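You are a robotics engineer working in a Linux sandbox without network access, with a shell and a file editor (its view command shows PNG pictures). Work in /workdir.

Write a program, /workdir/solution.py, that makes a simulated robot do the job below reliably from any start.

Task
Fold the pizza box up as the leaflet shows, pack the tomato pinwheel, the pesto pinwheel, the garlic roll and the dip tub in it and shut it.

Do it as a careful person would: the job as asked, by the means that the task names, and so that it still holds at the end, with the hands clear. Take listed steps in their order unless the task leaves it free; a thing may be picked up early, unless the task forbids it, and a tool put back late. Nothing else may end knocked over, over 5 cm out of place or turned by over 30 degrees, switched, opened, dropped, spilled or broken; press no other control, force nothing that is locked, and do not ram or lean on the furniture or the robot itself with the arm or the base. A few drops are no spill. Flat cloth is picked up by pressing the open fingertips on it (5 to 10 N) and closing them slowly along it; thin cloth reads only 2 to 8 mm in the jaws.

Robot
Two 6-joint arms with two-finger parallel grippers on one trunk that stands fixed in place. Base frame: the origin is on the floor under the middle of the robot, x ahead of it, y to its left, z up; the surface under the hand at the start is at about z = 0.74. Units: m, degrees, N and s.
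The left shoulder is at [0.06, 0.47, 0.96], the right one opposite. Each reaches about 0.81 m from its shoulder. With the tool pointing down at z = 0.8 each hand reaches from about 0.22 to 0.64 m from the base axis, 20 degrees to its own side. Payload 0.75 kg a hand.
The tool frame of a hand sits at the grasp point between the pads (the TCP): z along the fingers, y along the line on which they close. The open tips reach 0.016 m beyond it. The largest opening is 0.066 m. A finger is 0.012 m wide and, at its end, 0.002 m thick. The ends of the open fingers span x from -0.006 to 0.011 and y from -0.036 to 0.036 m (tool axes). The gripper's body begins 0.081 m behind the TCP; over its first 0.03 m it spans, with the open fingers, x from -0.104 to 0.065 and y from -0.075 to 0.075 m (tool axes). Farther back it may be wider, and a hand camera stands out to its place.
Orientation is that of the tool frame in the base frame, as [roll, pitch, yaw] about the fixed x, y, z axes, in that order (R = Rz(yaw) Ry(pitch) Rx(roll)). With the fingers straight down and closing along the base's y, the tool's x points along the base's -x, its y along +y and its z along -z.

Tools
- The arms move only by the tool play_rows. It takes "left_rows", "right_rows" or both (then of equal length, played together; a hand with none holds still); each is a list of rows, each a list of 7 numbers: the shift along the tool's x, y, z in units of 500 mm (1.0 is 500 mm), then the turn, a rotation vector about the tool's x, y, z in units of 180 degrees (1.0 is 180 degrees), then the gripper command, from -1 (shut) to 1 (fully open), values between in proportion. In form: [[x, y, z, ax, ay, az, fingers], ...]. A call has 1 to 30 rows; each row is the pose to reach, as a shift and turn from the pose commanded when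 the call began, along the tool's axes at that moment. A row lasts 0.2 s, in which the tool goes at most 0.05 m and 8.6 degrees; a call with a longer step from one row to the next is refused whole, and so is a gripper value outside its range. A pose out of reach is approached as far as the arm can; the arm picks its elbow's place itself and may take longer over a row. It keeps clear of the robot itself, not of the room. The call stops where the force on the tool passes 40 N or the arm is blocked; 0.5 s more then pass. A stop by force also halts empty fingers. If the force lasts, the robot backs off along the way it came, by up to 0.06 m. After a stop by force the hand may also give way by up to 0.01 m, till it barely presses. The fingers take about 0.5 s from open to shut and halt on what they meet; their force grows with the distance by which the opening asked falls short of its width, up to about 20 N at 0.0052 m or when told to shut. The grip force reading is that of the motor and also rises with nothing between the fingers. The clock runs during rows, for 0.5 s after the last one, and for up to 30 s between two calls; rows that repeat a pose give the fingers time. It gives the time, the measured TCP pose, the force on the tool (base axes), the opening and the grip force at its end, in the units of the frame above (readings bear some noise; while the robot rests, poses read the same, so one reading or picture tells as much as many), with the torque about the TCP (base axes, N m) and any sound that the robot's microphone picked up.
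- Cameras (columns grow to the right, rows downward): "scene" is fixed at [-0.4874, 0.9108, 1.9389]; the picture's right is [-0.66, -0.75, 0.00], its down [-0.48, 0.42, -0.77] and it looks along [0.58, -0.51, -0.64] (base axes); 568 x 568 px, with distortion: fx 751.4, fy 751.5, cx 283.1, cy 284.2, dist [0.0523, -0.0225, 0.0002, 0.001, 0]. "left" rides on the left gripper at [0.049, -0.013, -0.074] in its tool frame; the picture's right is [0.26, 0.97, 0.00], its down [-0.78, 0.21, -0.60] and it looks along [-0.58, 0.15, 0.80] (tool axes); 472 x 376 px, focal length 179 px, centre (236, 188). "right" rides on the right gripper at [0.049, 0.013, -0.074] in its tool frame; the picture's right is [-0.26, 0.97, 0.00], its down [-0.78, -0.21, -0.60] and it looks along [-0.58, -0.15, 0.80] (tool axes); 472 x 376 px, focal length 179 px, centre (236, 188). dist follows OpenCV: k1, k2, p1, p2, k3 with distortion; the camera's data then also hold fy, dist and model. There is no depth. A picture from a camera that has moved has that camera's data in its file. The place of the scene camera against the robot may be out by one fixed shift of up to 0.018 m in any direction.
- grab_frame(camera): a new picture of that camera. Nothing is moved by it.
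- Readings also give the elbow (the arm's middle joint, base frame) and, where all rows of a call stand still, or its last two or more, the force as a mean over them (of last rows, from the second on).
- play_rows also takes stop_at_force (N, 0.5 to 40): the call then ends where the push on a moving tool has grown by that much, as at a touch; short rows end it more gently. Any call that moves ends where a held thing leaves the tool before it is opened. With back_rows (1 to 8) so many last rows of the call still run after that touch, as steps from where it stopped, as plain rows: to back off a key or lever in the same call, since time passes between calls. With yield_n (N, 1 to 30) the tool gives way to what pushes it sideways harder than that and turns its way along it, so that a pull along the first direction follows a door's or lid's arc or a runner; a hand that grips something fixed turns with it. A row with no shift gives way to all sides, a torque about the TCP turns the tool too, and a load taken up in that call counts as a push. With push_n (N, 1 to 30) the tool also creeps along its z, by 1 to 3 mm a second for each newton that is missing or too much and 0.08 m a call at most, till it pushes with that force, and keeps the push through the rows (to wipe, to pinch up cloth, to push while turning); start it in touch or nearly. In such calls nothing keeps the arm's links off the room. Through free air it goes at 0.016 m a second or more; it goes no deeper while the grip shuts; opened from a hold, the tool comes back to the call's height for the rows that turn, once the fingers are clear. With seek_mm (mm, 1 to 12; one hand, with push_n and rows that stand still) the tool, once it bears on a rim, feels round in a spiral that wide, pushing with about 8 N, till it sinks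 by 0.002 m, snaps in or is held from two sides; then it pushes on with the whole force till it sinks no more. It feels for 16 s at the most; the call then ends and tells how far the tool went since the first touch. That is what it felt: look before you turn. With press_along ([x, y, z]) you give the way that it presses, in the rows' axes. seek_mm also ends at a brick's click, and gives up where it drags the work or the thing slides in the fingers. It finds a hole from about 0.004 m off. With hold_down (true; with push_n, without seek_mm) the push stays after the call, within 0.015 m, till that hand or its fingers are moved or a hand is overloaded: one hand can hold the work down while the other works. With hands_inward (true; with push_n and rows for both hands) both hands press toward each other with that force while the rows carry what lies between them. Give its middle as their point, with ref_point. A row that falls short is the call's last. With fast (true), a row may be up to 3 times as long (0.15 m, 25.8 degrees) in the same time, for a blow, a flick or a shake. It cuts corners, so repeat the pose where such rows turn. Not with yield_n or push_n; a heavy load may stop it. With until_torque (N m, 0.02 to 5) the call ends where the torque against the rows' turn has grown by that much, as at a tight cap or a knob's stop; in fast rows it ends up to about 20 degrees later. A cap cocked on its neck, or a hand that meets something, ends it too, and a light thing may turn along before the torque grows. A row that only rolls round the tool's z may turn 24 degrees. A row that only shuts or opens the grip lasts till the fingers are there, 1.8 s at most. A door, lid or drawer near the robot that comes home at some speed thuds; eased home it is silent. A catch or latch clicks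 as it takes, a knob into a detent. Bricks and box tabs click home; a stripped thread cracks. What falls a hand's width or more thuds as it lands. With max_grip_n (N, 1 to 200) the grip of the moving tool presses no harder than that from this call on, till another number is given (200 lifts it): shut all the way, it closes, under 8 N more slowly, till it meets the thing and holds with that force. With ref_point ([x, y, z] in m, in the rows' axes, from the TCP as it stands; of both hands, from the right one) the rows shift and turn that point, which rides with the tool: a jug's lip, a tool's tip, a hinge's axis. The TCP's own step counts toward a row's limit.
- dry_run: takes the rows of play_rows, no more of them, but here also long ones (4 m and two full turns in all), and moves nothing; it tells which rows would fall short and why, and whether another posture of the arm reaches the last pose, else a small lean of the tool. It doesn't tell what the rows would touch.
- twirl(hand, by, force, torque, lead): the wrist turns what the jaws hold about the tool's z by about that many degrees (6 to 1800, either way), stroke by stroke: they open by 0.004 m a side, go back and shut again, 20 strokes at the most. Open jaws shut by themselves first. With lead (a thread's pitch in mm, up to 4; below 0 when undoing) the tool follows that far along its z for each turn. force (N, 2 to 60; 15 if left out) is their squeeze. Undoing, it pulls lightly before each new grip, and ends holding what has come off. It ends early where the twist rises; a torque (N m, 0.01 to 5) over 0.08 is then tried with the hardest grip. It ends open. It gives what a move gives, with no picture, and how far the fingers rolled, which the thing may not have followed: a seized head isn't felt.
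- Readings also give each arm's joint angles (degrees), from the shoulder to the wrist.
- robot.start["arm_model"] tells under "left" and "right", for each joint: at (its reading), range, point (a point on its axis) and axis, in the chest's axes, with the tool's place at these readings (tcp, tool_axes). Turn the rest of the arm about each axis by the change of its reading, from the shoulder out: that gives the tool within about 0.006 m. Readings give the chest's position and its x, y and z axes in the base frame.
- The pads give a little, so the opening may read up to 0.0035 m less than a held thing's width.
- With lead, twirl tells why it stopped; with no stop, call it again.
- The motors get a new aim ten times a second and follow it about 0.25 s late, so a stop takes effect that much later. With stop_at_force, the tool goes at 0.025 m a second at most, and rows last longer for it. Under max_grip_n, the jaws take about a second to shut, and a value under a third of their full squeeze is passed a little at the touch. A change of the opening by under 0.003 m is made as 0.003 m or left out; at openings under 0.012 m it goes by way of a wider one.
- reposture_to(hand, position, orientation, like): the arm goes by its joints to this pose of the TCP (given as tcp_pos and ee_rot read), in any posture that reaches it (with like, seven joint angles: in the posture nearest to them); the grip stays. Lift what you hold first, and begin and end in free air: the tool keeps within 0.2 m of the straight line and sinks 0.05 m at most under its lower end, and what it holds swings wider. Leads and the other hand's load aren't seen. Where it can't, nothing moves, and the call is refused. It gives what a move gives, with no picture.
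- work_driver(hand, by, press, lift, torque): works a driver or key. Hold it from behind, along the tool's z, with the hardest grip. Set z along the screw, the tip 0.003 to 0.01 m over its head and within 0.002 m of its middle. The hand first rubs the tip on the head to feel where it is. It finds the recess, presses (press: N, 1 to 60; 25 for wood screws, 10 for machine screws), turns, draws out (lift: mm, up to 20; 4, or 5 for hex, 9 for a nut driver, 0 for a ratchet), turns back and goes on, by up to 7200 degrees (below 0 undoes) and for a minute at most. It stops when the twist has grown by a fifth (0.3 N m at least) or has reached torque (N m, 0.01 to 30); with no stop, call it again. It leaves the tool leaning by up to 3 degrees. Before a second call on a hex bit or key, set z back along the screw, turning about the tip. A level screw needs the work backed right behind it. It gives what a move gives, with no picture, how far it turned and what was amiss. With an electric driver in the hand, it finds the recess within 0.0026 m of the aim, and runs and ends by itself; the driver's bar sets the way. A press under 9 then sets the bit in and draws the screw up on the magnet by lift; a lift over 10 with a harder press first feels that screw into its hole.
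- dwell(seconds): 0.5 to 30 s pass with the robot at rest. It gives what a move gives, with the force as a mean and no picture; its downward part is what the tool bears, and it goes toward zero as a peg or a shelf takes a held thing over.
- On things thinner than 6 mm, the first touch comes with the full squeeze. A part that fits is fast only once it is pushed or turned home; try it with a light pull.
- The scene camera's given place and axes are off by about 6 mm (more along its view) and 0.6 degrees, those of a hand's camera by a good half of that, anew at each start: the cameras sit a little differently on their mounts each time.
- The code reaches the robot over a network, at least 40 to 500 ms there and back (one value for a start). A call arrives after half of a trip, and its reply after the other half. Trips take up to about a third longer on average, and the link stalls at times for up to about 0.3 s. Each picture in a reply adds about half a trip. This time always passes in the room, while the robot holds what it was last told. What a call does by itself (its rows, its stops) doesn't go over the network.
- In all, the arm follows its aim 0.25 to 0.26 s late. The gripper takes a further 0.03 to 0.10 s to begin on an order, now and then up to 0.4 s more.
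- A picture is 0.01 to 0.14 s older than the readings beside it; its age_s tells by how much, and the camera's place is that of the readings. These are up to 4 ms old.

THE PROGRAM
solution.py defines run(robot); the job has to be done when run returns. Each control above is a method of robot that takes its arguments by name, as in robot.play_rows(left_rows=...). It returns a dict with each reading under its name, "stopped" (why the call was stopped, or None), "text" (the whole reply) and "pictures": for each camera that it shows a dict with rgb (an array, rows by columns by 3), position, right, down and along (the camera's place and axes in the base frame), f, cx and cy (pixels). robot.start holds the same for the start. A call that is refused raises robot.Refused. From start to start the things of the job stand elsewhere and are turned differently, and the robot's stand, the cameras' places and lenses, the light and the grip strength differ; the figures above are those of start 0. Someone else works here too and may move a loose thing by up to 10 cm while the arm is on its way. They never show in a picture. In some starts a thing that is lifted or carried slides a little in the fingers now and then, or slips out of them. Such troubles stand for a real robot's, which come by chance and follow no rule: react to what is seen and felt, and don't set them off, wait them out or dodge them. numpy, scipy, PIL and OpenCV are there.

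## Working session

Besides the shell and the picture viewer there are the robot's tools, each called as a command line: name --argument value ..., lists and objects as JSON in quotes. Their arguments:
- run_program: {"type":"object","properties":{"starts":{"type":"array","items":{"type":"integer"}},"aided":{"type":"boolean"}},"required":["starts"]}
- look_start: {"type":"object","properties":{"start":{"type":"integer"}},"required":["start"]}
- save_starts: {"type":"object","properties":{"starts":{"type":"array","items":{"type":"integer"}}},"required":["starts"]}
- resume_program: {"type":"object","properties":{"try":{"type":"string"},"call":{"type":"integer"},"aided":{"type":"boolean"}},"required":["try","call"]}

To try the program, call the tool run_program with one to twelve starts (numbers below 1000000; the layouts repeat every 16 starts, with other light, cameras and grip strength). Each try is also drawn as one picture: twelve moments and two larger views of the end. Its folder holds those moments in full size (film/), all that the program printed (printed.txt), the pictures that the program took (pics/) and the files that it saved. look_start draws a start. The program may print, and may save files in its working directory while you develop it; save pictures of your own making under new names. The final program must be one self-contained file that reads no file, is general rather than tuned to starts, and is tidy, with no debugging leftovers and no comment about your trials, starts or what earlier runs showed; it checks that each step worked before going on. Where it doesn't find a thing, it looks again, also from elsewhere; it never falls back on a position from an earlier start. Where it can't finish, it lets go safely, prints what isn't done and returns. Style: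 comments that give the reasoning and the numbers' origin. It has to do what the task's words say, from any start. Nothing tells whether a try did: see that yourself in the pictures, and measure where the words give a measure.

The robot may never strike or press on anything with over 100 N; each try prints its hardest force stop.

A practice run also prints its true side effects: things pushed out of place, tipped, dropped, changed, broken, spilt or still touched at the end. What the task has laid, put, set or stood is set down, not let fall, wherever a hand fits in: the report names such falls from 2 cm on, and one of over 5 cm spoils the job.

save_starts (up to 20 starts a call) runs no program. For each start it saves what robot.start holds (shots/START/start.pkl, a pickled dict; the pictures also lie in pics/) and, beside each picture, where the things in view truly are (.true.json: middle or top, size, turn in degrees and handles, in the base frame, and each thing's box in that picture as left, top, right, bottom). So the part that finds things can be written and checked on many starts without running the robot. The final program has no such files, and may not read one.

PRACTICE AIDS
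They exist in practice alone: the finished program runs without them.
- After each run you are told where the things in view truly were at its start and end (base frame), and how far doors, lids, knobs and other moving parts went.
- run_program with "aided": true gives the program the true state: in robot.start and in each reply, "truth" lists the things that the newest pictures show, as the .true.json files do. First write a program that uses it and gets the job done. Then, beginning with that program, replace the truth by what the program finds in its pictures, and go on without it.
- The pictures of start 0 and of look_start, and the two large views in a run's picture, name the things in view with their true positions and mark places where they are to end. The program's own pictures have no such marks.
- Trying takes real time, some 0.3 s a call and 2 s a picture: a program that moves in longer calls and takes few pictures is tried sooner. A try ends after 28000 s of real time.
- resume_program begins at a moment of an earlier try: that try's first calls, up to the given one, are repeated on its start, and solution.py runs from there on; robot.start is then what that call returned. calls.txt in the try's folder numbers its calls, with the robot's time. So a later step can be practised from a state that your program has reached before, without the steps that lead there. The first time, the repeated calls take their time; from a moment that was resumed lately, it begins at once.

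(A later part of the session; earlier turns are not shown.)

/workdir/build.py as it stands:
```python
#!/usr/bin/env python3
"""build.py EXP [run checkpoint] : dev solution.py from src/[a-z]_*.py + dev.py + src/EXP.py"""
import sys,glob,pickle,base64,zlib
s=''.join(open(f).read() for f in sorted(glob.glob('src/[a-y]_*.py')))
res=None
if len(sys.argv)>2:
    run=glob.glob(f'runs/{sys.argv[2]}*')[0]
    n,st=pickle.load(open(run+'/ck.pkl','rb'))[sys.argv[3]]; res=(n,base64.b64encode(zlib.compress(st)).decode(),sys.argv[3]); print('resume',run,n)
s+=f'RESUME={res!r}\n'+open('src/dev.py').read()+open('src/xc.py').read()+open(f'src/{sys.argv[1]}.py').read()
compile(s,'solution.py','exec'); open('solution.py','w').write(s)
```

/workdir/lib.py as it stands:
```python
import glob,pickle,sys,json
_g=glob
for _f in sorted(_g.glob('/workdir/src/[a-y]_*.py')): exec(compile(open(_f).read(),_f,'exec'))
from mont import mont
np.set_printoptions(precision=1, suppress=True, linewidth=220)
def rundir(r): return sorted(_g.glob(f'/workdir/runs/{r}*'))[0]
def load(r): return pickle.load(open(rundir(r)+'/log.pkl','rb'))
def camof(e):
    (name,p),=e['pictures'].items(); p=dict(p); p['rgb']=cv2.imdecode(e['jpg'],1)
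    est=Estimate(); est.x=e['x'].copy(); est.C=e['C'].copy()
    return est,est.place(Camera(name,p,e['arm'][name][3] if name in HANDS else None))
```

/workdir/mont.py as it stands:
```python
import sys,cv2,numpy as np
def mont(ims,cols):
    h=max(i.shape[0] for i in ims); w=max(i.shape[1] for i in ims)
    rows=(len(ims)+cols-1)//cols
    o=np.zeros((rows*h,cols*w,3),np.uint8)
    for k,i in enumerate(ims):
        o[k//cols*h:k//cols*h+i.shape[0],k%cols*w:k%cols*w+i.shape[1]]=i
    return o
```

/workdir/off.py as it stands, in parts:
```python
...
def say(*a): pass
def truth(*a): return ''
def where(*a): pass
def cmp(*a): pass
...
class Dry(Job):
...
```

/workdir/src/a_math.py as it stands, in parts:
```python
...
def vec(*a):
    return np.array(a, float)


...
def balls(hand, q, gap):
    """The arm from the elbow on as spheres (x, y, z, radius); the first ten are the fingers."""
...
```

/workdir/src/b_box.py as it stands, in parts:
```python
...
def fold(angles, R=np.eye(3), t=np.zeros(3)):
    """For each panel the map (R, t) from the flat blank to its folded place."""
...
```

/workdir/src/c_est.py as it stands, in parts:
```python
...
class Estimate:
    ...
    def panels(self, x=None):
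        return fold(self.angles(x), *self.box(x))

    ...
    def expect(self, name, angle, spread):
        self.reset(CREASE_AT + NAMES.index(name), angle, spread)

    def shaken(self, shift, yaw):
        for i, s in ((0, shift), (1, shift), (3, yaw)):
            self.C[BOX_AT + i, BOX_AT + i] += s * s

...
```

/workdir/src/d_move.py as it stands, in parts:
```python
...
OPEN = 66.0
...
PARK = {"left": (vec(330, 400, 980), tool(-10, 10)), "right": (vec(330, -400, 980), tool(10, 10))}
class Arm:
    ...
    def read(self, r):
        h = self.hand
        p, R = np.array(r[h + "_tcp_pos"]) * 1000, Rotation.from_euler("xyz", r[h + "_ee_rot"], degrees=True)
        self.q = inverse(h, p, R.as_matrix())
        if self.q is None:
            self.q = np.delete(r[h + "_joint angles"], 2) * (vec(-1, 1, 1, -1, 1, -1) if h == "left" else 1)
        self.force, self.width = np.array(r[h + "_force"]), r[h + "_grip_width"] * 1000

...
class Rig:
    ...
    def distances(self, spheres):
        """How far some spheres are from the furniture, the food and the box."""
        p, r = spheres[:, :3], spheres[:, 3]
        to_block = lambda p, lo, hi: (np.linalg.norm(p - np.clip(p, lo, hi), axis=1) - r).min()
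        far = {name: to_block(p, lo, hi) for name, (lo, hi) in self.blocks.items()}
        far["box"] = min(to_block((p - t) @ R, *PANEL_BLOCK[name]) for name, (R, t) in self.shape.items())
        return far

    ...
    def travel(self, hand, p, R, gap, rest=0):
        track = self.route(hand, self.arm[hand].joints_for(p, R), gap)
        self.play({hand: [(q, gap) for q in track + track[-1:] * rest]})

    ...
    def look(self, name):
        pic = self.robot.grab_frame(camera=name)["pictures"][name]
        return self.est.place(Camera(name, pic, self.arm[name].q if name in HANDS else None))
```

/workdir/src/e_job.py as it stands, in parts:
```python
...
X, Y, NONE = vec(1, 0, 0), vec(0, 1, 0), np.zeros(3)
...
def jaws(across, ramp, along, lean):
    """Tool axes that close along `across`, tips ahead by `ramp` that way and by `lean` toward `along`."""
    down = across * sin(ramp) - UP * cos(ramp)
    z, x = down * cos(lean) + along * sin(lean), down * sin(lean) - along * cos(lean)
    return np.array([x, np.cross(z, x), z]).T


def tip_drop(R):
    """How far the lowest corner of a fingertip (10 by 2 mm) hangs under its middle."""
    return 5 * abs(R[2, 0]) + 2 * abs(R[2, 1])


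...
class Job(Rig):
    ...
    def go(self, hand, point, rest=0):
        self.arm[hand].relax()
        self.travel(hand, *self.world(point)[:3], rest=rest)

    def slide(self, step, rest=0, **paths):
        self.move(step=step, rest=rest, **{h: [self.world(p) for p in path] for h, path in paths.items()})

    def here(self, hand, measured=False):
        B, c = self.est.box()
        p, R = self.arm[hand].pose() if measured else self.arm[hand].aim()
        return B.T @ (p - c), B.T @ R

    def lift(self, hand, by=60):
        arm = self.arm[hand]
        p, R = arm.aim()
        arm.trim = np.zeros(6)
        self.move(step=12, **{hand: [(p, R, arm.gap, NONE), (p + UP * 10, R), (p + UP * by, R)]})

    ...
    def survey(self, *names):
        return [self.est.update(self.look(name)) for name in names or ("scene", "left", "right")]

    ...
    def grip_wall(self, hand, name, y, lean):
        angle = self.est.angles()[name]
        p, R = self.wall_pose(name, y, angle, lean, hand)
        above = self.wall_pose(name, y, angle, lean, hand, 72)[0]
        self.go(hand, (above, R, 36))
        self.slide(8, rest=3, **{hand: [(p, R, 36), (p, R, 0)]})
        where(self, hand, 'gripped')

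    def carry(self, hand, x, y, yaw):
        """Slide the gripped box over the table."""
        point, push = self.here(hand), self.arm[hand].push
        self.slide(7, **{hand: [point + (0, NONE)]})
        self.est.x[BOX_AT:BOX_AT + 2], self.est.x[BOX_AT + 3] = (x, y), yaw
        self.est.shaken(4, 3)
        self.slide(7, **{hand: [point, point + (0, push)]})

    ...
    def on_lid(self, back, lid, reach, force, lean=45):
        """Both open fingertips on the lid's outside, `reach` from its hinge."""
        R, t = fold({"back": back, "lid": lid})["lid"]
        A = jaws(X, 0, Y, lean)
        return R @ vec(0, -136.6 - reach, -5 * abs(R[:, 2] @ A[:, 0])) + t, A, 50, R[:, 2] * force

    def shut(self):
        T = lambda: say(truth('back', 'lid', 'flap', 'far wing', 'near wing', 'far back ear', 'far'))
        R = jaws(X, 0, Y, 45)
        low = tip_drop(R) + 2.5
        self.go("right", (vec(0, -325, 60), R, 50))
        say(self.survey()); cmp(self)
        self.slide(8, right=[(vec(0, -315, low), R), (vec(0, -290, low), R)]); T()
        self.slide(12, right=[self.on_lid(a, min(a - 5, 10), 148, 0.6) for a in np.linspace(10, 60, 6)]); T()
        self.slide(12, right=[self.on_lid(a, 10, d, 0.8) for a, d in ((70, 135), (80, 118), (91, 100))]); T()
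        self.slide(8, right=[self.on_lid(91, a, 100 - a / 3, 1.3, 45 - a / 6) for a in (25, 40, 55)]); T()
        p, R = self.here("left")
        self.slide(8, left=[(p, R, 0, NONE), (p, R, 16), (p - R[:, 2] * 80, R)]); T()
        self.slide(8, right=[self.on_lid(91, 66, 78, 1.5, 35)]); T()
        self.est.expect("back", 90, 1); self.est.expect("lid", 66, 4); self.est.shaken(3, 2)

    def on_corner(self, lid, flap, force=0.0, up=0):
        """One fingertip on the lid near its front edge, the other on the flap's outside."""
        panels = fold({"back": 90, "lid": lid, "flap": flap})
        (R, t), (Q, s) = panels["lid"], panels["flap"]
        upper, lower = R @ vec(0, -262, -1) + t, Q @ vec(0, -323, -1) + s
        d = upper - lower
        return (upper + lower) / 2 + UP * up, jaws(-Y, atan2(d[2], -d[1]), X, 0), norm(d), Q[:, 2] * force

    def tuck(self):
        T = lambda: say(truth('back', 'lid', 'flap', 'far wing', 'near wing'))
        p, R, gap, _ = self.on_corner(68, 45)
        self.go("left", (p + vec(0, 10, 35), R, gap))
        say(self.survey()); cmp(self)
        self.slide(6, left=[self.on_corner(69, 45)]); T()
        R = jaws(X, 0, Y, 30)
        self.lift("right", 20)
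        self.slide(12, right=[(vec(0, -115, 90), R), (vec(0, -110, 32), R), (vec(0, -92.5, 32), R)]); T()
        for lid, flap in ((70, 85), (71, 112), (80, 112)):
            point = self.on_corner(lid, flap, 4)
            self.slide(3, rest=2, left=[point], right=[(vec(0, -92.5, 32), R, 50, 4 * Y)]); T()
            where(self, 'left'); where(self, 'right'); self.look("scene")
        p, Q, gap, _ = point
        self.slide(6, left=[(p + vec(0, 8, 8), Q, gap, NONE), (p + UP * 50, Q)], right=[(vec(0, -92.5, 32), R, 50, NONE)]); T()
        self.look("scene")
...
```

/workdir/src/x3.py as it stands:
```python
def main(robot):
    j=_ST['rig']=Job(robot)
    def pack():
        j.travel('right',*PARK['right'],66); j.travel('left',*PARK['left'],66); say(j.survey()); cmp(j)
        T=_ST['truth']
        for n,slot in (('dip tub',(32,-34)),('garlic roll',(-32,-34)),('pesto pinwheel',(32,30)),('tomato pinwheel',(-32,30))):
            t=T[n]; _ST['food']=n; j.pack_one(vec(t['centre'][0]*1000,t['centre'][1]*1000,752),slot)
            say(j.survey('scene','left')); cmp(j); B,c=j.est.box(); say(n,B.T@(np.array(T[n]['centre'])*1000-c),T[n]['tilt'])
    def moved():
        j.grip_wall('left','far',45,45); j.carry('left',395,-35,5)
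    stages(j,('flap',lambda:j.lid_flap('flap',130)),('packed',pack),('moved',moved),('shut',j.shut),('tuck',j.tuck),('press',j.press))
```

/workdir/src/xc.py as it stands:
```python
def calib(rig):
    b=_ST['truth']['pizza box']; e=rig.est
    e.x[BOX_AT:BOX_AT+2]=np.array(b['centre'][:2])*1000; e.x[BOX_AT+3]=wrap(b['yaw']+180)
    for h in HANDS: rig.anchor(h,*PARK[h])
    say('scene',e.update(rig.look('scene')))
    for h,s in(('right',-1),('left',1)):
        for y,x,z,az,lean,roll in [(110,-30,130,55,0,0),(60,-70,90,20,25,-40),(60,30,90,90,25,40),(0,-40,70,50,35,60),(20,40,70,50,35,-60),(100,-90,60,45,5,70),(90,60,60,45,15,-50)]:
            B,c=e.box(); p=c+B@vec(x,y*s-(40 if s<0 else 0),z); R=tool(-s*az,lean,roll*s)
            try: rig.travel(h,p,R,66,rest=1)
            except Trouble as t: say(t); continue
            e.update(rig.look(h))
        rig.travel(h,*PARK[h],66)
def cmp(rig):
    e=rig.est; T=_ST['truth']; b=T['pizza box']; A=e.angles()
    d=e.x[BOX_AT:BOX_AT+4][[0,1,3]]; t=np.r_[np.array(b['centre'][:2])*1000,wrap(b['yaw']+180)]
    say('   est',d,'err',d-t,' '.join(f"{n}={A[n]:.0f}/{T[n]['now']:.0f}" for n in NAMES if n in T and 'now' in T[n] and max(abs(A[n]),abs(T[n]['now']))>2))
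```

```bash
cd /workdir; python3 - <<'E'
import re
s=open('src/e_job.py').read()
a=s.index("    def shut(self):"); b=s.index("FX = 42")
s=s[:a]+'''    def shut(self):
        T = lambda: say(truth('back', 'lid', 'flap', 'far wing', 'near wing', 'far back ear', 'far'))
        R = jaws(X, 0, Y, 45)
        low = tip_drop(R) + 2.5
        self.go("right", (vec(0, -325, 60), R, 50))
        say(self.survey()); cmp(self)
        self.slide(8, right=[(vec(0, -315, low), R), (vec(0, -290, low), R)]); T()
        self.slide(12, right=[self.on_lid(a, min(a - 5, 10), 148, 0.6) for a in np.linspace(10, 60, 6)]); T()
        self.slide(12, right=[self.on_lid(a, 10, d, 0.8) for a, d in ((70, 135), (80, 118), (91, 100))]); T()
        self.slide(8, right=[self.on_lid(91, a, 100, 1.2, 45 - a / 6) for a in (25, 42)]); T()
        self.est.expect("back", 90, 1); self.est.expect("lid", 42, 4)
        p, R = self.here("left")
        self.slide(8, left=[(p, R, 0, NONE), (p, R, 16), (p - R[:, 2] * 60, R), (p - R[:, 2] * 60 + 50 * Y, R)]); T()
        self.slide(8, right=[self.on_lid(90, a, 100, 1.2, 45 - a / 6) for a in (55, 64, 71)]); T()
        self.est.expect("lid", 71, 3); self.est.shaken(3, 2)

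    def tuck(self):
        T = lambda: say(truth('back', 'lid', 'flap', 'far wing', 'near wing'))
        R = jaws(X, 0, -Y, 50)
        self.go("left", (vec(0, 115, 80), R, 50))
        say(self.survey()); cmp(self)
        self.slide(5, left=[(vec(0, 88, 69), R), (vec(0, 70, 69), R)]); T(); where(self, 'left'); self.look("left")
        self.slide(3, rest=1, right=[self.on_lid(89, 81, 100, 1.5, 33)]); T(); where(self, 'right'); self.look("left")
        self.slide(8, left=[(vec(0, 115, 80), R)]); T()
        self.est.expect("lid", 80, 3); self.est.shaken(3, 2)
        say(self.survey()); cmp(self)

    def press(self):
        T = lambda: say(truth('back', 'lid', 'flap', 'far wing', 'near wing'))
        self.slide(4, rest=2, right=[self.on_lid(90, 90, 110, 2, 30)]); T(); where(self, 'right'); self.look("left")
        self.slide(4, rest=2, right=[self.on_lid(90, 90, 110, 8, 30)]); T(); where(self, 'right'); self.look("left")
        self.lift("right"); T()
        for k in range(3):
            self.robot.dwell(seconds=10); self.look("left"); T()
        self.travel("left", *PARK["left"], OPEN); self.travel("right", *PARK["right"], OPEN)


'''+s[b:]
open('src/e_job.py','w').write(s)
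s=open('src/x3.py').read()
s=s.replace("j.grip_wall('left','far',45,45)","j.grip_wall('left','far',50,50)")
open('src/x3.py','w').write(s)
E
cat > t1.py <<'E'
from off import *
A=dict(front=89.5,top=80,inner=99,far=89,near=89,far_front_ear=90,near_front_ear=90,far_back_ear=90,near_back_ear=90,far_wing=95,near_wing=95,flap=95,back=6)
j=Dry(425,57,-13,**A)
j.look=lambda n:None
class Rb:
    def dwell(s,**k): pass
j.robot=Rb()
j.grip_wall('left','far',50,50); j.carry('left',395,-35,5)
for L in (10,25,42,50,57):
    j.est.expect('back',90,1); j.est.expect('lid',L,1); j.shape={k:v for k,v in j.est.panels().items() if k in('lid','flap','far wing')}
    print(L,j.distances(balls('left',j.arm['left'].goal,0))['box'])
j.est.expect('back',6,1); j.est.expect('lid',0,1)
j.shut(); j.tuck(); j.press()
E
python3 t1.py
```

```text
l grip_wall<<module> 25 [-24  54  63 -56  65 104] arm 479
l grip_wall<<module> 12 [-24  58  63 -58  63 108] arm 480 food=2 body-box=7
l carry<<module> 2 [-24  58  63 -58  63 108] arm 486 food=2 body-box=7
l carry<<module> 14 [-35  49  82 -75  38 108] arm 407 food=2 body-box=7
10 83.04069741615623
25 45.80577744137858
42 30.93920997423953
50 32.12988464561634
57 16.889626925566454
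r shut<<module> 21 [  -6   29  114   52   61 -137] arm 361
r shut<<module> 11 [  -1   37  114   60   54 -144] arm 341
r shut<<module> 20 [  18   14  109   53   59 -107] arm 235
r shut<<module> 9 [  31   22  103   58   49 -101] arm 144
r shut<<module> 8 [ 39  28  93  46  45 -86] arm 101
l shut<<module> 17 [-26  37  99 -75  43 117] arm 101 body-box=7
r shut<<module> 7 [ 43  35  87  39  42 -78] arm 139 body-box=-4
l tuck<<module> 4 [-36  29 112 -89  35 125] arm 88
l tuck<<module> 11 [-41  34 104 -89  32 120] arm 45
r tuck<<module> 7 [ 44  37  87  40  41 -79] arm 39
l tuck<<module> 6 [-36  29 112 -89  35 125] arm 46
r press<<module> 9 [ 46  41  83  35  41 -72] arm 64
r press<<module> 5 [ 46  41  83  35  41 -72] arm 64
r lift<press 7 [ 46  35  80  30  48 -66] arm 62
l press<<module> 19 [-15 -20 124   1  67  -5] arm 72
r press<<module> 19 [ 15 -20 124  -1  67   5] arm 326
```

```bash
cd /workdir; ./build.py x3 035 flap
```

```text
resume runs/035_start13 257
```

resume_program --try "035_start13" --call 257 --aided true

```text
start 13: the program ran to its end; ended at 757 s after 84 calls; force stops 0; side effects: none; picture: runs/039_start13/film.png
truly, at the start (base frame, m): pizza box middle [0.416, -0.017, 0.741], turned -172.0 degrees; tomato pinwheel middle [0.354, 0.251, 0.764], turned -53.0 degrees; pizza box inside top [0.416, -0.019, 0.743], turned -172.0 degrees; pesto pinwheel middle [0.406, 0.321, 0.764], turned 77.0 degrees; garlic roll middle [0.473, 0.264, 0.767], turned -83.0 degrees; dip tub middle [0.523, 0.335, 0.767], turned -83.0 degrees; serving board middle [0.437, 0.293, 0.746], turned -83.0 degrees; pizza box right side middle [0.31, -0.032, 0.741], turned to 0.0 degrees (shut 90.0, open 0.0); pizza box right front ear middle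 [0.294, 0.079, 0.741], turned to -0.0 degrees (shut 90.0, open 0.0); pizza box right back ear middle [0.327, -0.142, 0.741], turned to 0.0 degrees (shut 90.0, open 0.0); pizza box front wall middle [0.399, 0.094, 0.741], turned to -0.0 degrees (shut 90.0, open 0.0); pizza box back wall middle [0.432, -0.127, 0.741], turned to -0.0 degrees (shut 90.0, open 0.0); pizza box wall top middle [0.395, 0.122, 0.741], turned to -0.0 degrees (shut 90.0, open 0.0); pizza box inner wall middle [0.391, 0.149, 0.741], turned to 0.0 degrees (shut 90.0, open 0.0); pizza box right lid wing middle [0.353, -0.25, 0.741], turned to 0.0 degrees (shut 90.0, open 0.0); pizza box left side middle [0.521, -0.001, 0.741], turned to 0.0 degrees (shut 90.0, open 0.0)
truly, at the end (base frame, m): pizza box middle [0.398, -0.017, 0.741], turned -174.0 degrees; tomato pinwheel middle [0.363, 0.002, 0.755], turned -54.0 degrees; pizza box inside top [0.398, -0.019, 0.743], turned -174.0 degrees; pesto pinwheel middle [0.428, 0.012, 0.755], turned 61.0 degrees; garlic roll middle [0.37, -0.058, 0.758], turned -90.0 degrees; dip tub middle [0.435, -0.052, 0.758], turned -107.0 degrees; serving board middle [0.437, 0.293, 0.746], turned -83.0 degrees; pizza box lid middle [0.408, -0.109, 0.859], turned to 54.9 degrees (shut 90.0, open 0.0); pizza box right lid wing middle [0.331, -0.098, 0.856], turned to 94.0 degrees (shut 90.0, open 0.0); pizza box lid flap middle [0.404, -0.066, 0.929], turned to 94.7 degrees (shut 90.0, open 0.0); pizza box right back ear middle [0.354, -0.106, 0.767], turned to 88.9 degrees (shut 90.0, open 0.0); pizza box back wall middle [0.409, -0.118, 0.761], turned to 52.6 degrees (shut 90.0, open 0.0); pizza box left lid wing middle [0.481, -0.081, 0.856], turned to 94.7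 degrees (shut 90.0, open 0.0); pizza box wall top middle [0.389, 0.066, 0.792], turned to 79.6 degrees (shut 90.0, open 0.0); pizza box left back ear middle [0.461, -0.095, 0.767], turned to 88.6 degrees (shut 90.0, open 0.0); pizza box front wall middle [0.389, 0.069, 0.767], turned to 89.5 degrees (shut 90.0, open 0.0)
truly, parts that move: pizza box right side turns from 90 (shut) to 0 (open) degrees: 0 at the start, 0 to 89.5 on the way, 89.4 at the end; pizza box right front ear turns from 90 (shut) to 0 (open) degrees: -0 at the start, -0 to 89.6 on the way, 89.6 at the end; pizza box right back ear turns from 90 (shut) to 0 (open) degrees: 0 at the start, 0 to 92.6 on the way, 88.9 at the end; pizza box front wall turns from 90 (shut) to 0 (open) degrees: -0 at the start, -0 to 89.5 on the way, 89.5 at the end; pizza box back wall turns from 90 (shut) to 0 (open) degrees: -0 at the start, -0 to 90.5 on the way, 52.6 at the end; pizza box wall top turns from 90 (shut) to 0 (open) degrees: -0 at the start, -0 to 79.6 on the way, 79.6 at the end; pizza box inner wall turns from 90 (shut) to 0 (open) degrees: 0 at the start, 0 to 99.7 on the way, 99.5 at the end; pizza box right lid wing turns from 90 (shut) to 0 (open) degrees: 0 at the start, 0 to 94.2 on the way, 94 at the end
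```

```bash
cd /workdir; cat $(ls -d runs/* | tail -1)/log.txt | sed -n '/checkpoint packed/,$p' | cut -c1-220
```

```text
[302] == checkpoint packed call 302 t 662.4
[304] gripped left tip [87.4 46.9 40.1] off [ 4.4 -3.1  8.6] F [-6.6  1.1  7.1] w 2.0 rows 12
[306] == checkpoint moved call 306 t 674.9
[310] [(51, 63), (12, 34), (65, 80)]
[310]    est [399.2 -32.5   5.2] err [ 1.2 -3.5  0.2] front=89/90 top=80/80 inner=99/100 back=6/6 flap=98/95 far=87/89 far back ear=90/85 far wing=92/95 near=89/89 near front ear=90/90 near back ear=93/92 near wing=95/94
[311] back=6(old) lid=-2 flap=95 far wing=95 near wing=94 far back ear=85 far=89 box [397. -29. 741.] 5.0 tilt 0
[312] back=6(old) lid=13 flap=95 far wing=95 near wing=94 far back ear=87 far=89 box [397. -28. 741.] 5.0 tilt 0
[313] back=89 lid=10 flap=95 far wing=95 near wing=94 far back ear=90 far=89 box [397. -28. 741.] 5.0 tilt 0
[314] back=90 lid=41 flap=95 far wing=95 near wing=94 far back ear=90 far=89 box [397. -28. 741.] 5.0 tilt 0
[315] back=90 lid=39 flap=95 far wing=95 near wing=94 far back ear=90 far=89 box [396. -20. 741.] 6.0 tilt 0
[316] back=90 lid=68 flap=95 far wing=95 near wing=94 far back ear=90 far=89 box [396. -20. 741.] 6.0 tilt 0
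[316] == checkpoint shut call 316 t 699.0
[320] [(9, 21), (3, 28), (0, 0)]
[320]    est [401.7 -31.4   6.1] err [  5.7 -11.4   0.1] front=89/90 top=80/80 inner=99/100 back=90/90 lid=71/69 flap=98/95 far=87/89 far back ear=90/90 far wing=92/95 near=89/89 near front ear=90/90 near back ear=93/92 
[321] back=90 lid=69 flap=126 far wing=95 near wing=94 box [396. -20. 741.] 6.0 tilt 0
[321]  left tip [ 0.7 71.3 67.9] off [ 0.7  1.3 -1.1] F [-4.9  6.4  2.1] w 49.9 rows 11
[323] back=90 lid=75 flap=135 far wing=95 near wing=94 box [398. -18. 741.] 6.0 tilt 0
[323]  right tip [ 0.9 12.2 77.8] off [0.9 1.6 5.4] F [-10.8 -10.7  11. ] w 50.2 rows 8
[325] back=90 lid=80 flap=96 far wing=95 near wing=94 box [398. -18. 741.] 6.0 tilt 0
[328] [(10, 17), (4, 32), (0, 0)]
[328]    est [401.5 -28.7   8.1] err [  3.5 -10.7   2.1] front=89/90 top=80/80 inner=99/100 back=90/90 lid=80/80 flap=98/96 far=87/89 far back ear=90/90 far wing=92/95 near=89/89 near front ear=90/90 near back ear=93/92 
[328] == checkpoint tuck call 328 t 708.4
[329] back=90 lid=91 flap=95 far wing=95 near wing=94 box [398. -17. 741.] 6.0 tilt 0
[329]  right tip [ 1.2 21.7 54.6] off [ 1.2 -1.8 -1. ] F [-6.7 -6.2  2.8] w 50.0 rows 9
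[331] back=90 lid=92 flap=95 far wing=95 near wing=94 box [398. -17. 741.] 6.0 tilt 0
[331]  right tip [ 1.3 21.9 53.6] off [ 1.3 -1.6 -2. ] F [ 2.3 -2.   8.6] w 49.9 rows 4
[333] back=84 lid=66 flap=95 far wing=95 near wing=94 box [398. -17. 741.] 6.0 tilt 0
[335] back=83 lid=65 flap=95 far wing=95 near wing=94 box [398. -17. 741.] 6.0 tilt 0
[337] back=83 lid=64 flap=95 far wing=95 near wing=94 box [398. -17. 741.] 6.0 tilt 0
[339] back=83 lid=63 flap=95 far wing=95 near wing=94 box [398. -17. 741.] 6.0 tilt 0
[341] == checkpoint press call 341 t 757.0
```

```bash
cd /workdir; ls v | head -80 | tr '\n' ' '; python3 - <<'E'
from lib import *
L=load('039')
ims=[cv2.imdecode(e['jpg'],1)[...,::-1] for e in L if 'jpg' in e and e['call']>=319 and 'left' in e['pictures']]
print([e['call'] for e in L if 'jpg' in e and e['call']>=319 and 'left' in e['pictures']])
ims=ims[:6]
cv2.imwrite('v/a.png',np.vstack([np.hstack(ims[:3]),np.hstack(ims[3:6])]))
E
```

```text
003_start12.png 003_start13.png a.png b.png l.png m.png o1 o2 [319, 322, 324, 327, 330, 332, 335, 337, 339]
```

View /workdir/v/a.png

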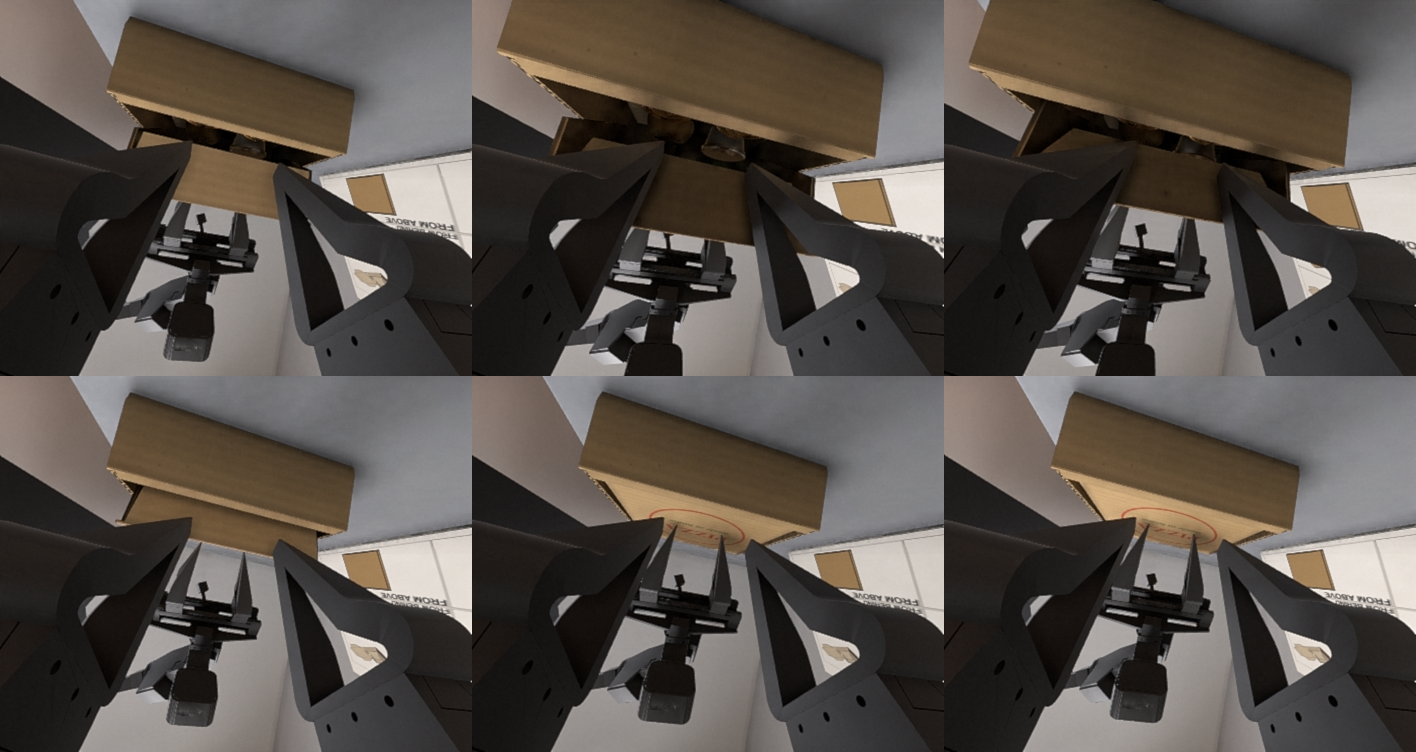

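View /workdir/v/l.png

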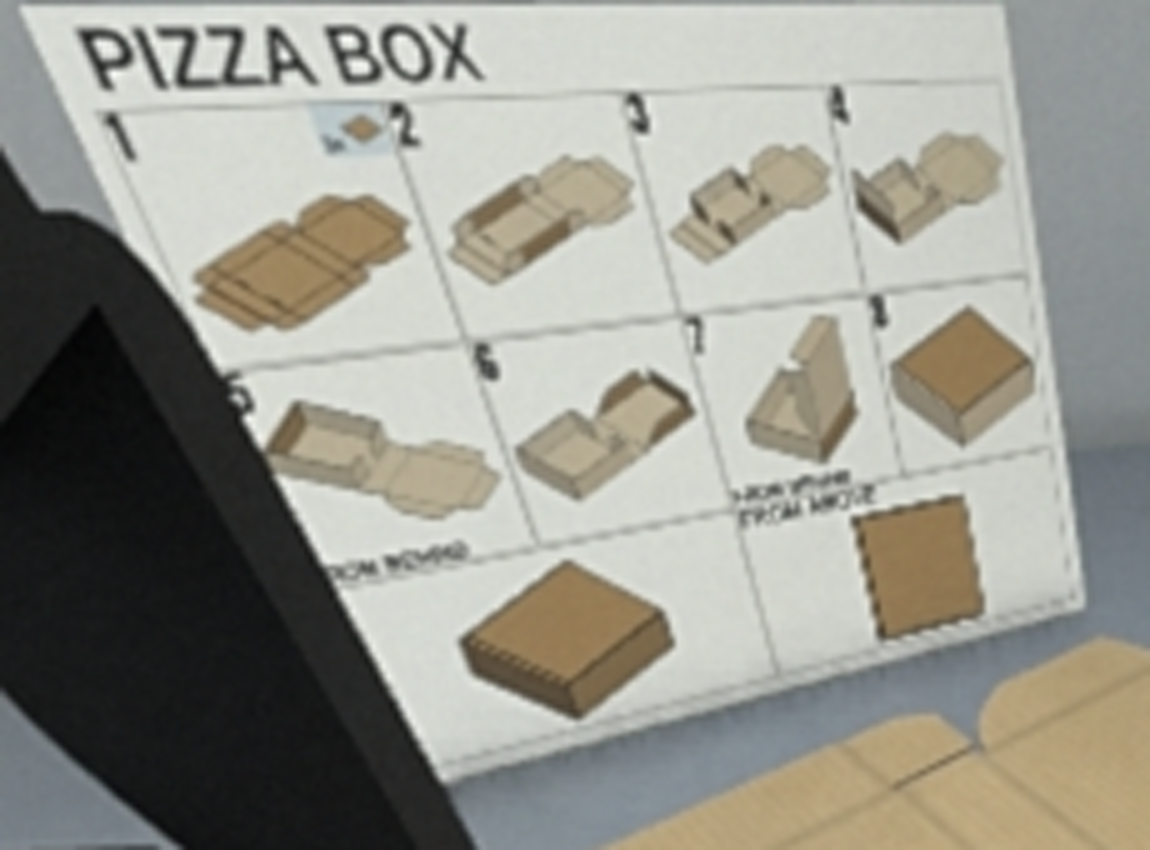

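```bash
cd /workdir; python3 - <<'E'
s=open('src/e_job.py').read()
a=s.index("    def tuck(self):"); b=s.index("    def press(self):")
s=s[:a]+'''    def on_flap(self, lid, flap, reach, force):
        R, t = fold({"back": 90, "lid": lid, "flap": flap})["flap"]
        A = jaws(X, 0, -Y, 50)
        return R @ vec(0, -299 - reach, -5 * abs(R[:, 2] @ A[:, 0])) + t, A, 50, R[:, 2] * force

    def tuck(self):
        T = lambda: say(truth('back', 'lid', 'flap', 'far wing', 'near wing'))
        p, R = self.on_flap(68, 50, 30, 0)[:2]
        self.go("left", (p + vec(0, 25, 10), R, 50))
        say(self.survey()); cmp(self)
        self.slide(5, left=[self.on_flap(68, a, 30, f) for a, f in ((55, 0), (75, 0.5), (95, 1), (112, 1.5))]); T(); where(self, 'left'); self.look("left")
        for lid, flap, reach in ((72, 112, 28), (76, 112, 23), (80, 108, 15)):
            self.slide(3, rest=1, left=[self.on_flap(lid, flap, reach, 1.5)], right=[self.on_lid(89, lid + 1, 100, 2, 33)]); T(); where(self, 'left'); where(self, 'right')
        self.look("left")
        self.slide(8, left=[(vec(0, 115, 80), R, 50, NONE)]); T()
        self.est.expect("lid", 80, 3); self.est.shaken(3, 2)
        say(self.survey()); cmp(self)

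'''+s[b:]
s=s.replace("for a in (55, 64, 71)]); T()","for a in (55, 62, 69)]); T()").replace('self.est.expect("lid", 71, 3)','self.est.expect("lid", 68, 3)')
open('src/e_job.py','w').write(s)
s=open('src/x3.py').read()
s=s.replace("j.grip_wall('left','far',50,50)","j.grip_wall('left','far',40,42)")
open('src/x3.py','w').write(s)
E
sed -i "s/'far',50,50/'far',40,42/; s/flap=95/flap=71/" t1.py; python3 t1.py; ./build.py x3 038 packed
```

```text
l grip_wall<<module> 25 [-27  53  60 -46  64  95] arm 448
l grip_wall<<module> 12 [-27  57  60 -48  61  99] arm 449 body-box=8
l carry<<module> 2 [-27  57  60 -48  61  99] arm 455 body-box=8
l carry<<module> 14 [-38  50  75 -55  37  87] arm 379 body-box=8
10 51.52102820361684
25 10.529407733731922
42 3.1268435995475983
50 11.549490172746076
57 1.6579112082363245
r shut<<module> 21 [  -6   29  114   52   61 -137] arm 330
r shut<<module> 11 [  -1   37  114   60   54 -144] arm 331 body-box=6
r shut<<module> 20 [  18   14  109   53   59 -107] arm 204 body-box=4
r shut<<module> 9 [  31   22  103   58   49 -101] arm 116
r shut<<module> 8 [ 39  28  93  46  45 -86] arm 72
l shut<<module> 17 [-30  36  93 -59  41  98] arm 72 body-box=3
r shut<<module> 7 [ 43  35  88  40  43 -78] arm 107 body-box=-0
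l tuck<<module> 6 [-36  24 112 -82  36 117] arm 89
l tuck<<module> 14 [-41  32 104 -86  32 117] arm 44
l tuck<<module> 6 [-41  33 105 -88  32 119] arm 45
r tuck<<module> 4 [ 44  35  87  39  42 -78] arm 44
l tuck<<module> 5 [-41  34 105 -89  32 121] arm 45
r tuck<<module> 5 [ 44  36  87  40  42 -78] arm 45
l tuck<<module> 4 [-40  34 106 -90  33 123] arm 46
r tuck<<module> 5 [ 44  37  87  40  41 -79] arm 46
l tuck<<module> 6 [-36  29 112 -89  35 125] arm 52
r press<<module> 9 [ 46  41  83  35  41 -72] arm 64
r press<<module> 5 [ 46  41  83  35  41 -72] arm 64
r lift<press 7 [ 46  35  80  30  48 -66] arm 62
l press<<module> 19 [-15 -20 124   1  67  -5] arm 72
r press<<module> 19 [ 15 -20 124  -1  67   5] arm 326
resume runs/038_start13 301
```

resume_program --try "038_start13" --call 301 --aided true

```text
start 13: the program ran to its end; ended at 759 s after 41 calls; force stops 0; side effects: none; picture: runs/040_start13/film.png
truly, at the start (base frame, m): pizza box middle [0.416, -0.017, 0.741], turned -172.0 degrees; tomato pinwheel middle [0.354, 0.251, 0.764], turned -53.0 degrees; pizza box inside top [0.416, -0.019, 0.743], turned -172.0 degrees; pesto pinwheel middle [0.406, 0.321, 0.764], turned 77.0 degrees; garlic roll middle [0.473, 0.264, 0.767], turned -83.0 degrees; dip tub middle [0.523, 0.335, 0.767], turned -83.0 degrees; serving board middle [0.437, 0.293, 0.746], turned -83.0 degrees; pizza box right side middle [0.31, -0.032, 0.741], turned to 0.0 degrees (shut 90.0, open 0.0); pizza box right front ear middle [0.294, 0.079, 0.741], turned to -0.0 degrees (shut 90.0, open 0.0); pizza box right back ear middle [0.327, -0.142, 0.741], turned to 0.0 degrees (shut 90.0, open 0.0); pizza box front wall middle [0.399, 0.094, 0.741],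 turned to -0.0 degrees (shut 90.0, open 0.0); pizza box back wall middle [0.432, -0.127, 0.741], turned to -0.0 degrees (shut 90.0, open 0.0); pizza box wall top middle [0.395, 0.122, 0.741], turned to -0.0 degrees (shut 90.0, open 0.0); pizza box inner wall middle [0.391, 0.149, 0.741], turned to 0.0 degrees (shut 90.0, open 0.0); pizza box right lid wing middle [0.353, -0.25, 0.741], turned to 0.0 degrees (shut 90.0, open 0.0); pizza box left side middle [0.521, -0.001, 0.741], turned to 0.0 degrees (shut 90.0, open 0.0)
truly, at the end (base frame, m): pizza box middle [0.399, -0.022, 0.741], turned -177.0 degrees; tomato pinwheel middle [0.368, 0.004, 0.755], turned -60.0 degrees; pizza box inside top [0.399, -0.023, 0.743], turned -177.0 degrees; pesto pinwheel middle [0.434, 0.007, 0.755], turned 57.0 degrees; garlic roll middle [0.373, -0.063, 0.758], turned -94.0 degrees; dip tub middle [0.434, -0.06, 0.758], turned -108.0 degrees; serving board middle [0.437, 0.293, 0.746], turned -83.0 degrees; pizza box lid middle [0.405, -0.12, 0.86], turned to 51.8 degrees (shut 90.0, open 0.0); pizza box right lid wing middle [0.328, -0.104, 0.859], turned to 93.9 degrees (shut 90.0, open 0.0); pizza box lid flap middle [0.403, -0.084, 0.952], turned to 37.9 degrees (shut 90.0, open 0.0); pizza box left lid wing middle [0.479, -0.096, 0.859], turned to 94.6 degrees (shut 90.0, open 0.0); pizza box back wall middle [0.405, -0.124, 0.761], turned to 51.9 degrees (shut 90.0, open 0.0); pizza box right back ear middle [0.35, -0.108, 0.767], turned to 88.8 degrees (shut 90.0, open 0.0); pizza box left back ear middle [0.458, -0.102, 0.767], turned to 88.6 degrees (shut 90.0, open 0.0); pizza box wall top middle [0.395, 0.062, 0.792], turned to 80.5 degrees (shut 90.0, open 0.0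); pizza box front wall middle [0.395, 0.065, 0.767], turned to 89.5 degrees (shut 90.0, open 0.0)
truly, parts that move: pizza box right side turns from 90 (shut) to 0 (open) degrees: 0 at the start, 0 to 89.1 on the way, 89 at the end; pizza box right front ear turns from 90 (shut) to 0 (open) degrees: -0 at the start, -0 to 89.6 on the way, 89.6 at the end; pizza box right back ear turns from 90 (shut) to 0 (open) degrees: 0 at the start, 0 to 92.6 on the way, 88.8 at the end; pizza box front wall turns from 90 (shut) to 0 (open) degrees: -0 at the start, -0 to 89.6 on the way, 89.5 at the end; pizza box back wall turns from 90 (shut) to 0 (open) degrees: -0 at the start, -0 to 90.6 on the way, 51.9 at the end; pizza box wall top turns from 90 (shut) to 0 (open) degrees: -0 at the start, -0 to 80.5 on the way, 80.5 at the end; pizza box inner wall turns from 90 (shut) to 0 (open) degrees: 0 at the start, 0 to 99.8 on the way, 99.7 at the end; pizza box right lid wing turns from 90 (shut) to 0 (open) degrees: 0 at the start, 0 to 94.2 on the way, 93.9 at the end
```

```bash
cd /workdir; cat $(ls -d runs/* | tail -1)/log.txt | cut -c1-130
```

```text
[303] gripped left tip [81.7 41.1 28.7] off [-1.5  1.1 -2.7] F [-10.    2.3   3.3] w 2.0 rows 12
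[305] == checkpoint moved call 305 t 672.6
[309] [(87, 93), (29, 33), (54, 92)]
[309]    est [395.8 -30.7   4.5] err [ 2.8  0.3 -0.5] front=89/90 top=80/79 inner=99/100 back=6/7 flap=70/71 far=87/89 far back ea
[310] back=7(old) lid=-2 flap=71 far wing=95 near wing=94 far back ear=85 far=89 box [395. -29. 742.] 5.0 tilt 0
[311] back=57 lid=13 flap=71 far wing=95 near wing=94 far back ear=87 far=89 box [394. -29. 744.] 5.0 tilt 0
[312] back=90 lid=11 flap=71 far wing=95 near wing=94 far back ear=90 far=89 box [394. -30. 744.] 5.0 tilt 0
[313] back=90 lid=43 flap=71 far wing=95 near wing=94 far back ear=90 far=88 box [394. -30. 743.] 4.0 tilt 1
[314] back=90 lid=42 flap=71 far wing=95 near wing=94 far back ear=90 far=88 box [393. -27. 741.] 5.0 tilt 0
[315] back=90 lid=69 flap=71 far wing=95 near wing=94 far back ear=90 far=88 box [393. -27. 741.] 5.0 tilt 0
[315] == checkpoint shut call 315 t 697.1
[319] [(13, 19), (38, 49), (0, 0)]
[319]    est [394.9 -27.1   4.2] err [ 1.9 -0.1 -0.8] front=89/90 top=80/79 inner=99/100 back=91/90 lid=69/70 flap=70/71 far=87/88
[320] back=86 lid=76 flap=88 far wing=95 near wing=94 box [394. -31. 741.] 4.0 tilt 0
[320]  left tip [ 0.2 68.9 83. ] off [0.2 0.1 0.6] F [-4.1  6.5  2. ] w 49.9 rows 14
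[322] back=86 lid=79 flap=86 far wing=95 near wing=94 box [394. -32. 741.] 4.0 tilt 0
[322]  left tip [ 0.4 71.6 72.2] off [ 0.4  0.7 -1.3] F [-0.3 -0.4  2.8] w 49.9 rows 6
[322]  right tip [ 0.1  6.4 83.8] off [ 0.1 -0.4 -1.4] F [-7.6 -7.8  3.9] w 49.9 rows 6
[323] back=90 lid=74 flap=91 far wing=95 near wing=94 box [394. -32. 741.] 4.0 tilt 0
[323]  left tip [ 2.3 74.4 67.6] off [2.3 1.4 0.3] F [0.7 4.2 4. ] w 49.9 rows 5
[323]  right tip [ 0.4  9.9 84. ] off [0.4 1.  5.2] F [ -9.7 -11.1  10.7] w 49.9 rows 5
[324] back=90 lid=74 flap=91 far wing=95 near wing=94 box [396. -30. 741.] 4.0 tilt 0
[324]  left tip [ 1.2 77.4 63.2] off [ 1.2  0.8 -1. ] F [0.9 2.3 3. ] w 49.9 rows 5
[324]  right tip [ 2.4 12.  84. ] off [ 2.4  1.5 11.6] F [ -8.8 -13.2  15.9] w 50.2 rows 5
[326] back=90 lid=74 flap=91 far wing=95 near wing=94 box [396. -29. 741.] 4.0 tilt 0
[329] [(12, 17), (29, 47), (0, 0)]
[329]    est [397.8 -28.6   3.2] err [ 1.8  0.4 -0.8] front=89/90 top=80/79 inner=99/100 back=91/90 lid=80/74 flap=70/91 far=87/89
[329] == checkpoint tuck call 329 t 710.6
[330] back=91 lid=87 flap=26 far wing=95 near wing=94 box [399. -22. 741.] 3.0 tilt 0
[330]  right tip [ 2.1 24.  61.4] off [2.1 0.5 5.8] F [-7.9 -8.4  8.2] w 50.0 rows 9
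[332] back=90 lid=88 flap=12 far wing=95 near wing=94 box [399. -22. 741.] 3.0 tilt 0
[332]  right tip [ 2.3 23.7 60.5] off [2.3 0.2 4.9] F [-0.4 -1.6 11.1] w 50.0 rows 4
[334] back=84 lid=67 flap=38 far wing=95 near wing=94 box [399. -22. 741.] 3.0 tilt 0
[336] back=84 lid=65 flap=38 far wing=95 near wing=94 box [399. -22. 741.] 3.0 tilt 0
[338] back=83 lid=65 flap=38 far wing=95 near wing=94 box [399. -22. 741.] 3.0 tilt 0
[340] back=83 lid=64 flap=38 far wing=95 near wing=94 box [399. -22. 741.] 3.0 tilt 0
[342] == checkpoint press call 342 t 758.6
```

```bash
cd /workdir; python3 - <<'E'
s=open('src/e_job.py').read()
a=s.index("    def on_flap(self"); b=s.index("    def press(self):")
s=s[:a]+'''    def on_flap(self, lid, flap, reach, force):
        R, t = fold({"back": 86, "lid": lid + 4, "flap": flap})["flap"]
        A = jaws(X, 0, -Y, 50)
        return R @ vec(0, -299 - reach, 0) + t + 5 * A[:, 0], A, 50, R[:, 2] * force

    def tuck(self):
        T = lambda: say(truth('back', 'lid', 'flap', 'far wing', 'near wing'))
        p, R = self.on_flap(69, 50, 34, 0)[:2]
        self.go("left", (p + vec(0, 25, 10), R, 50))
        say(self.survey()); cmp(self)
        self.slide(5, left=[self.on_flap(69, a, 34, f) for a, f in ((55, 0), (80, 0.5), (95, 1), (110, 2))]); T(); where(self, 'left'); self.look("left")
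        for lid, flap, reach in ((73, 110, 30), (77, 110, 23), (81, 105, 13)):
            self.slide(3, rest=1, left=[self.on_flap(lid, flap, reach, 2)], right=[self.on_lid(89, lid + 2, 100, 2, 33)]); T(); where(self, 'left'); where(self, 'right')
        self.look("left")
        self.slide(8, left=[(vec(0, 115, 80), R, 50, NONE)]); T()
        self.est.expect("lid", 80, 3); self.est.shaken(3, 2)
        say(self.survey()); cmp(self)

'''+s[b:]
open('src/e_job.py','w').write(s)
E
./build.py x3 040 shut
```

```text
resume runs/040_start13 315
```

resume_program --try "040_start13" --call 315 --aided true

```text
start 13: the program ran to its end; ended at 759 s after 27 calls; force stops 0; side effects: none; picture: runs/041_start13/film.png
truly, at the start (base frame, m): pizza box middle [0.416, -0.017, 0.741], turned -172.0 degrees; tomato pinwheel middle [0.354, 0.251, 0.764], turned -53.0 degrees; pizza box inside top [0.416, -0.019, 0.743], turned -172.0 degrees; pesto pinwheel middle [0.406, 0.321, 0.764], turned 77.0 degrees; garlic roll middle [0.473, 0.264, 0.767], turned -83.0 degrees; dip tub middle [0.523, 0.335, 0.767], turned -83.0 degrees; serving board middle [0.437, 0.293, 0.746], turned -83.0 degrees; pizza box right side middle [0.31, -0.032, 0.741], turned to 0.0 degrees (shut 90.0, open 0.0); pizza box right front ear middle [0.294, 0.079, 0.741], turned to -0.0 degrees (shut 90.0, open 0.0); pizza box right back ear middle [0.327, -0.142, 0.741], turned to 0.0 degrees (shut 90.0, open 0.0); pizza box front wall middle [0.399, 0.094, 0.741], turned to -0.0 degrees (shut 90.0, open 0.0); pizza box back wall middle [0.432, -0.127, 0.741], turned to -0.0 degrees (shut 90.0, open 0.0); pizza box wall top middle [0.395, 0.122, 0.741], turned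 to -0.0 degrees (shut 90.0, open 0.0); pizza box inner wall middle [0.391, 0.149, 0.741], turned to 0.0 degrees (shut 90.0, open 0.0); pizza box right lid wing middle [0.353, -0.25, 0.741], turned to 0.0 degrees (shut 90.0, open 0.0); pizza box left side middle [0.521, -0.001, 0.741], turned to 0.0 degrees (shut 90.0, open 0.0)
truly, at the end (base frame, m): pizza box middle [0.393, -0.031, 0.741], turned -176.0 degrees; pizza box inside top [0.394, -0.033, 0.743], turned -176.0 degrees; serving board middle [0.437, 0.293, 0.746], turned -83.0 degrees; pizza box right back ear middle [0.346, -0.117, 0.767], turned to 91.3 degrees (shut 90.0, open 0.0); pizza box back wall middle [0.4, -0.118, 0.767], turned to 87.6 degrees (shut 90.0, open 0.0); pizza box wall top middle [0.387, 0.052, 0.792], turned to 79.3 degrees (shut 90.0, open 0.0); pizza box front wall middle [0.387, 0.056, 0.767], turned to 89.5 degrees (shut 90.0, open 0.0); pizza box lid middle [0.394, -0.038, 0.792], turned to 91.8 degrees (shut 90.0, open 0.0); pizza box right lid wing middle [0.318, -0.04, 0.773], turned to 93.7 degrees (shut 90.0, open 0.0); pizza box inner wall middle [0.387, 0.049, 0.768], turned to 99.7 degrees (shut 90.0, open 0.0); pizza box lid flap middle [0.387, 0.044, 0.773], turned to 87.8 degrees (shut 90.0, open 0.0); pizza box right side middle [0.312, -0.037, 0.767], turned to 89.6 degrees (shut 90.0, open 0.0)
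truly, parts that move: pizza box right side turns from 90 (shut) to 0 (open) degrees: 0 at the start, 0 to 89.6 on the way, 89.6 at the end; pizza box right front ear turns from 90 (shut) to 0 (open) degrees: -0 at the start, -0 to 89.6 on the way, 89.6 at the end; pizza box right back ear turns from 90 (shut) to 0 (open) degrees: 0 at the start, 0 to 91.3 on the way, 91.3 at the end; pizza box front wall turns from 90 (shut) to 0 (open) degrees: -0 at the start, -0 to 89.5 on the way, 89.5 at the end; pizza box back wall turns from 90 (shut) to 0 (open) degrees: -0 at the start, -0 to 90.6 on the way, 87.6 at the end; pizza box wall top turns from 90 (shut) to 0 (open) degrees: -0 at the start, -0 to 79.3 on the way, 79.3 at the end; pizza box inner wall turns from 90 (shut) to 0 (open) degrees: 0 at the start, 0 to 99.8 on the way, 99.7 at the end; pizza box right lid wing turns from 90 (shut) to 0 (open) degrees: 0 at the start, 0 to 94.1 on the way, 93.7 at the end
```

```bash
cd /workdir; cat $(ls -d runs/* | tail -1)/log.txt | cut -c1-130
```

```text
[319] [(13, 20), (39, 51), (0, 0)]
[319]    est [394.8 -27.1   4.3] err [ 1.8 -0.1 -0.7] front=89/90 top=80/79 inner=99/100 back=91/90 lid=70/70 flap=70/71 far=87/88
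[320] back=86 lid=75 flap=107 far wing=95 near wing=94 box [393. -27. 741.] 5.0 tilt 0
[320]  left tip [ 0.4 67.4 71.4] off [ 0.4  0.5 -0.5] F [-5.3  7.   1.8] w 49.9 rows 14
[322] back=86 lid=80 flap=107 far wing=94 near wing=94 box [393. -28. 741.] 4.0 tilt 0
[322]  left tip [-0.1 68.8 63.2] off [-0.1  0.3 -1.9] F [1.  1.  2.4] w 49.9 rows 6
[322]  right tip [ 1.   7.4 80.1] off [ 1.  -0.5 -1.9] F [-6.2 -7.2  2.2] w 49.9 rows 6
[323] back=87 lid=84 flap=105 far wing=94 near wing=94 box [393. -30. 741.] 4.0 tilt 0
[323]  left tip [-0.9 70.1 59.5] off [-0.9 -0.1 -1.6] F [-0.5  2.7  2.7] w 49.9 rows 5
[323]  right tip [ 0.7  9.6 74.3] off [ 0.7 -0.2 -1.3] F [-4.7 -5.5  3.8] w 49.9 rows 5
[324] back=87 lid=87 flap=91 far wing=94 near wing=94 box [393. -31. 741.] 4.0 tilt 0
[324]  left tip [-0.3 71.8 61.5] off [-0.3 -1.9  1.5] F [ 4.8 -3.4 -5.7] w 49.9 rows 5
[324]  right tip [ 1.1 11.2 68.4] off [ 1.1  0.  -0.6] F [-4.2 -4.9  3.8] w 49.9 rows 5
[326] back=87 lid=87 flap=91 far wing=94 near wing=94 box [393. -31. 741.] 4.0 tilt 0
[329] [(12, 17), (38, 50), (0, 0)]
[329]    est [394.8 -30.8   4. ] err [1.8 0.2 0. ] front=89/90 top=80/79 inner=99/100 back=91/87 lid=80/87 flap=70/91 far=87/89 fa
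[329] == checkpoint tuck call 329 t 710.7
[330] back=91 lid=91 flap=89 far wing=94 near wing=94 box [393. -31. 741.] 4.0 tilt 0
[330]  right tip [ 0.6 22.1 54.6] off [ 0.6 -1.4 -1. ] F [-7.3 -8.6  3.8] w 49.9 rows 8
[332] back=90 lid=92 flap=88 far wing=94 near wing=94 box [393. -31. 741.] 4.0 tilt 0
[332]  right tip [ 0.  21.5 53.2] off [ 0.  -2.  -2.4] F [-1.7 -2.3  7.3] w 50.2 rows 4
[334] back=88 lid=92 flap=88 far wing=94 near wing=94 box [393. -31. 741.] 4.0 tilt 0
[336] back=88 lid=92 flap=88 far wing=94 near wing=94 box [393. -31. 741.] 4.0 tilt 0
[338] back=88 lid=92 flap=88 far wing=94 near wing=94 box [393. -31. 741.] 4.0 tilt 0
[340] back=88 lid=92 flap=88 far wing=94 near wing=94 box [393. -31. 741.] 4.0 tilt 0
[342] == checkpoint press call 342 t 758.6
```

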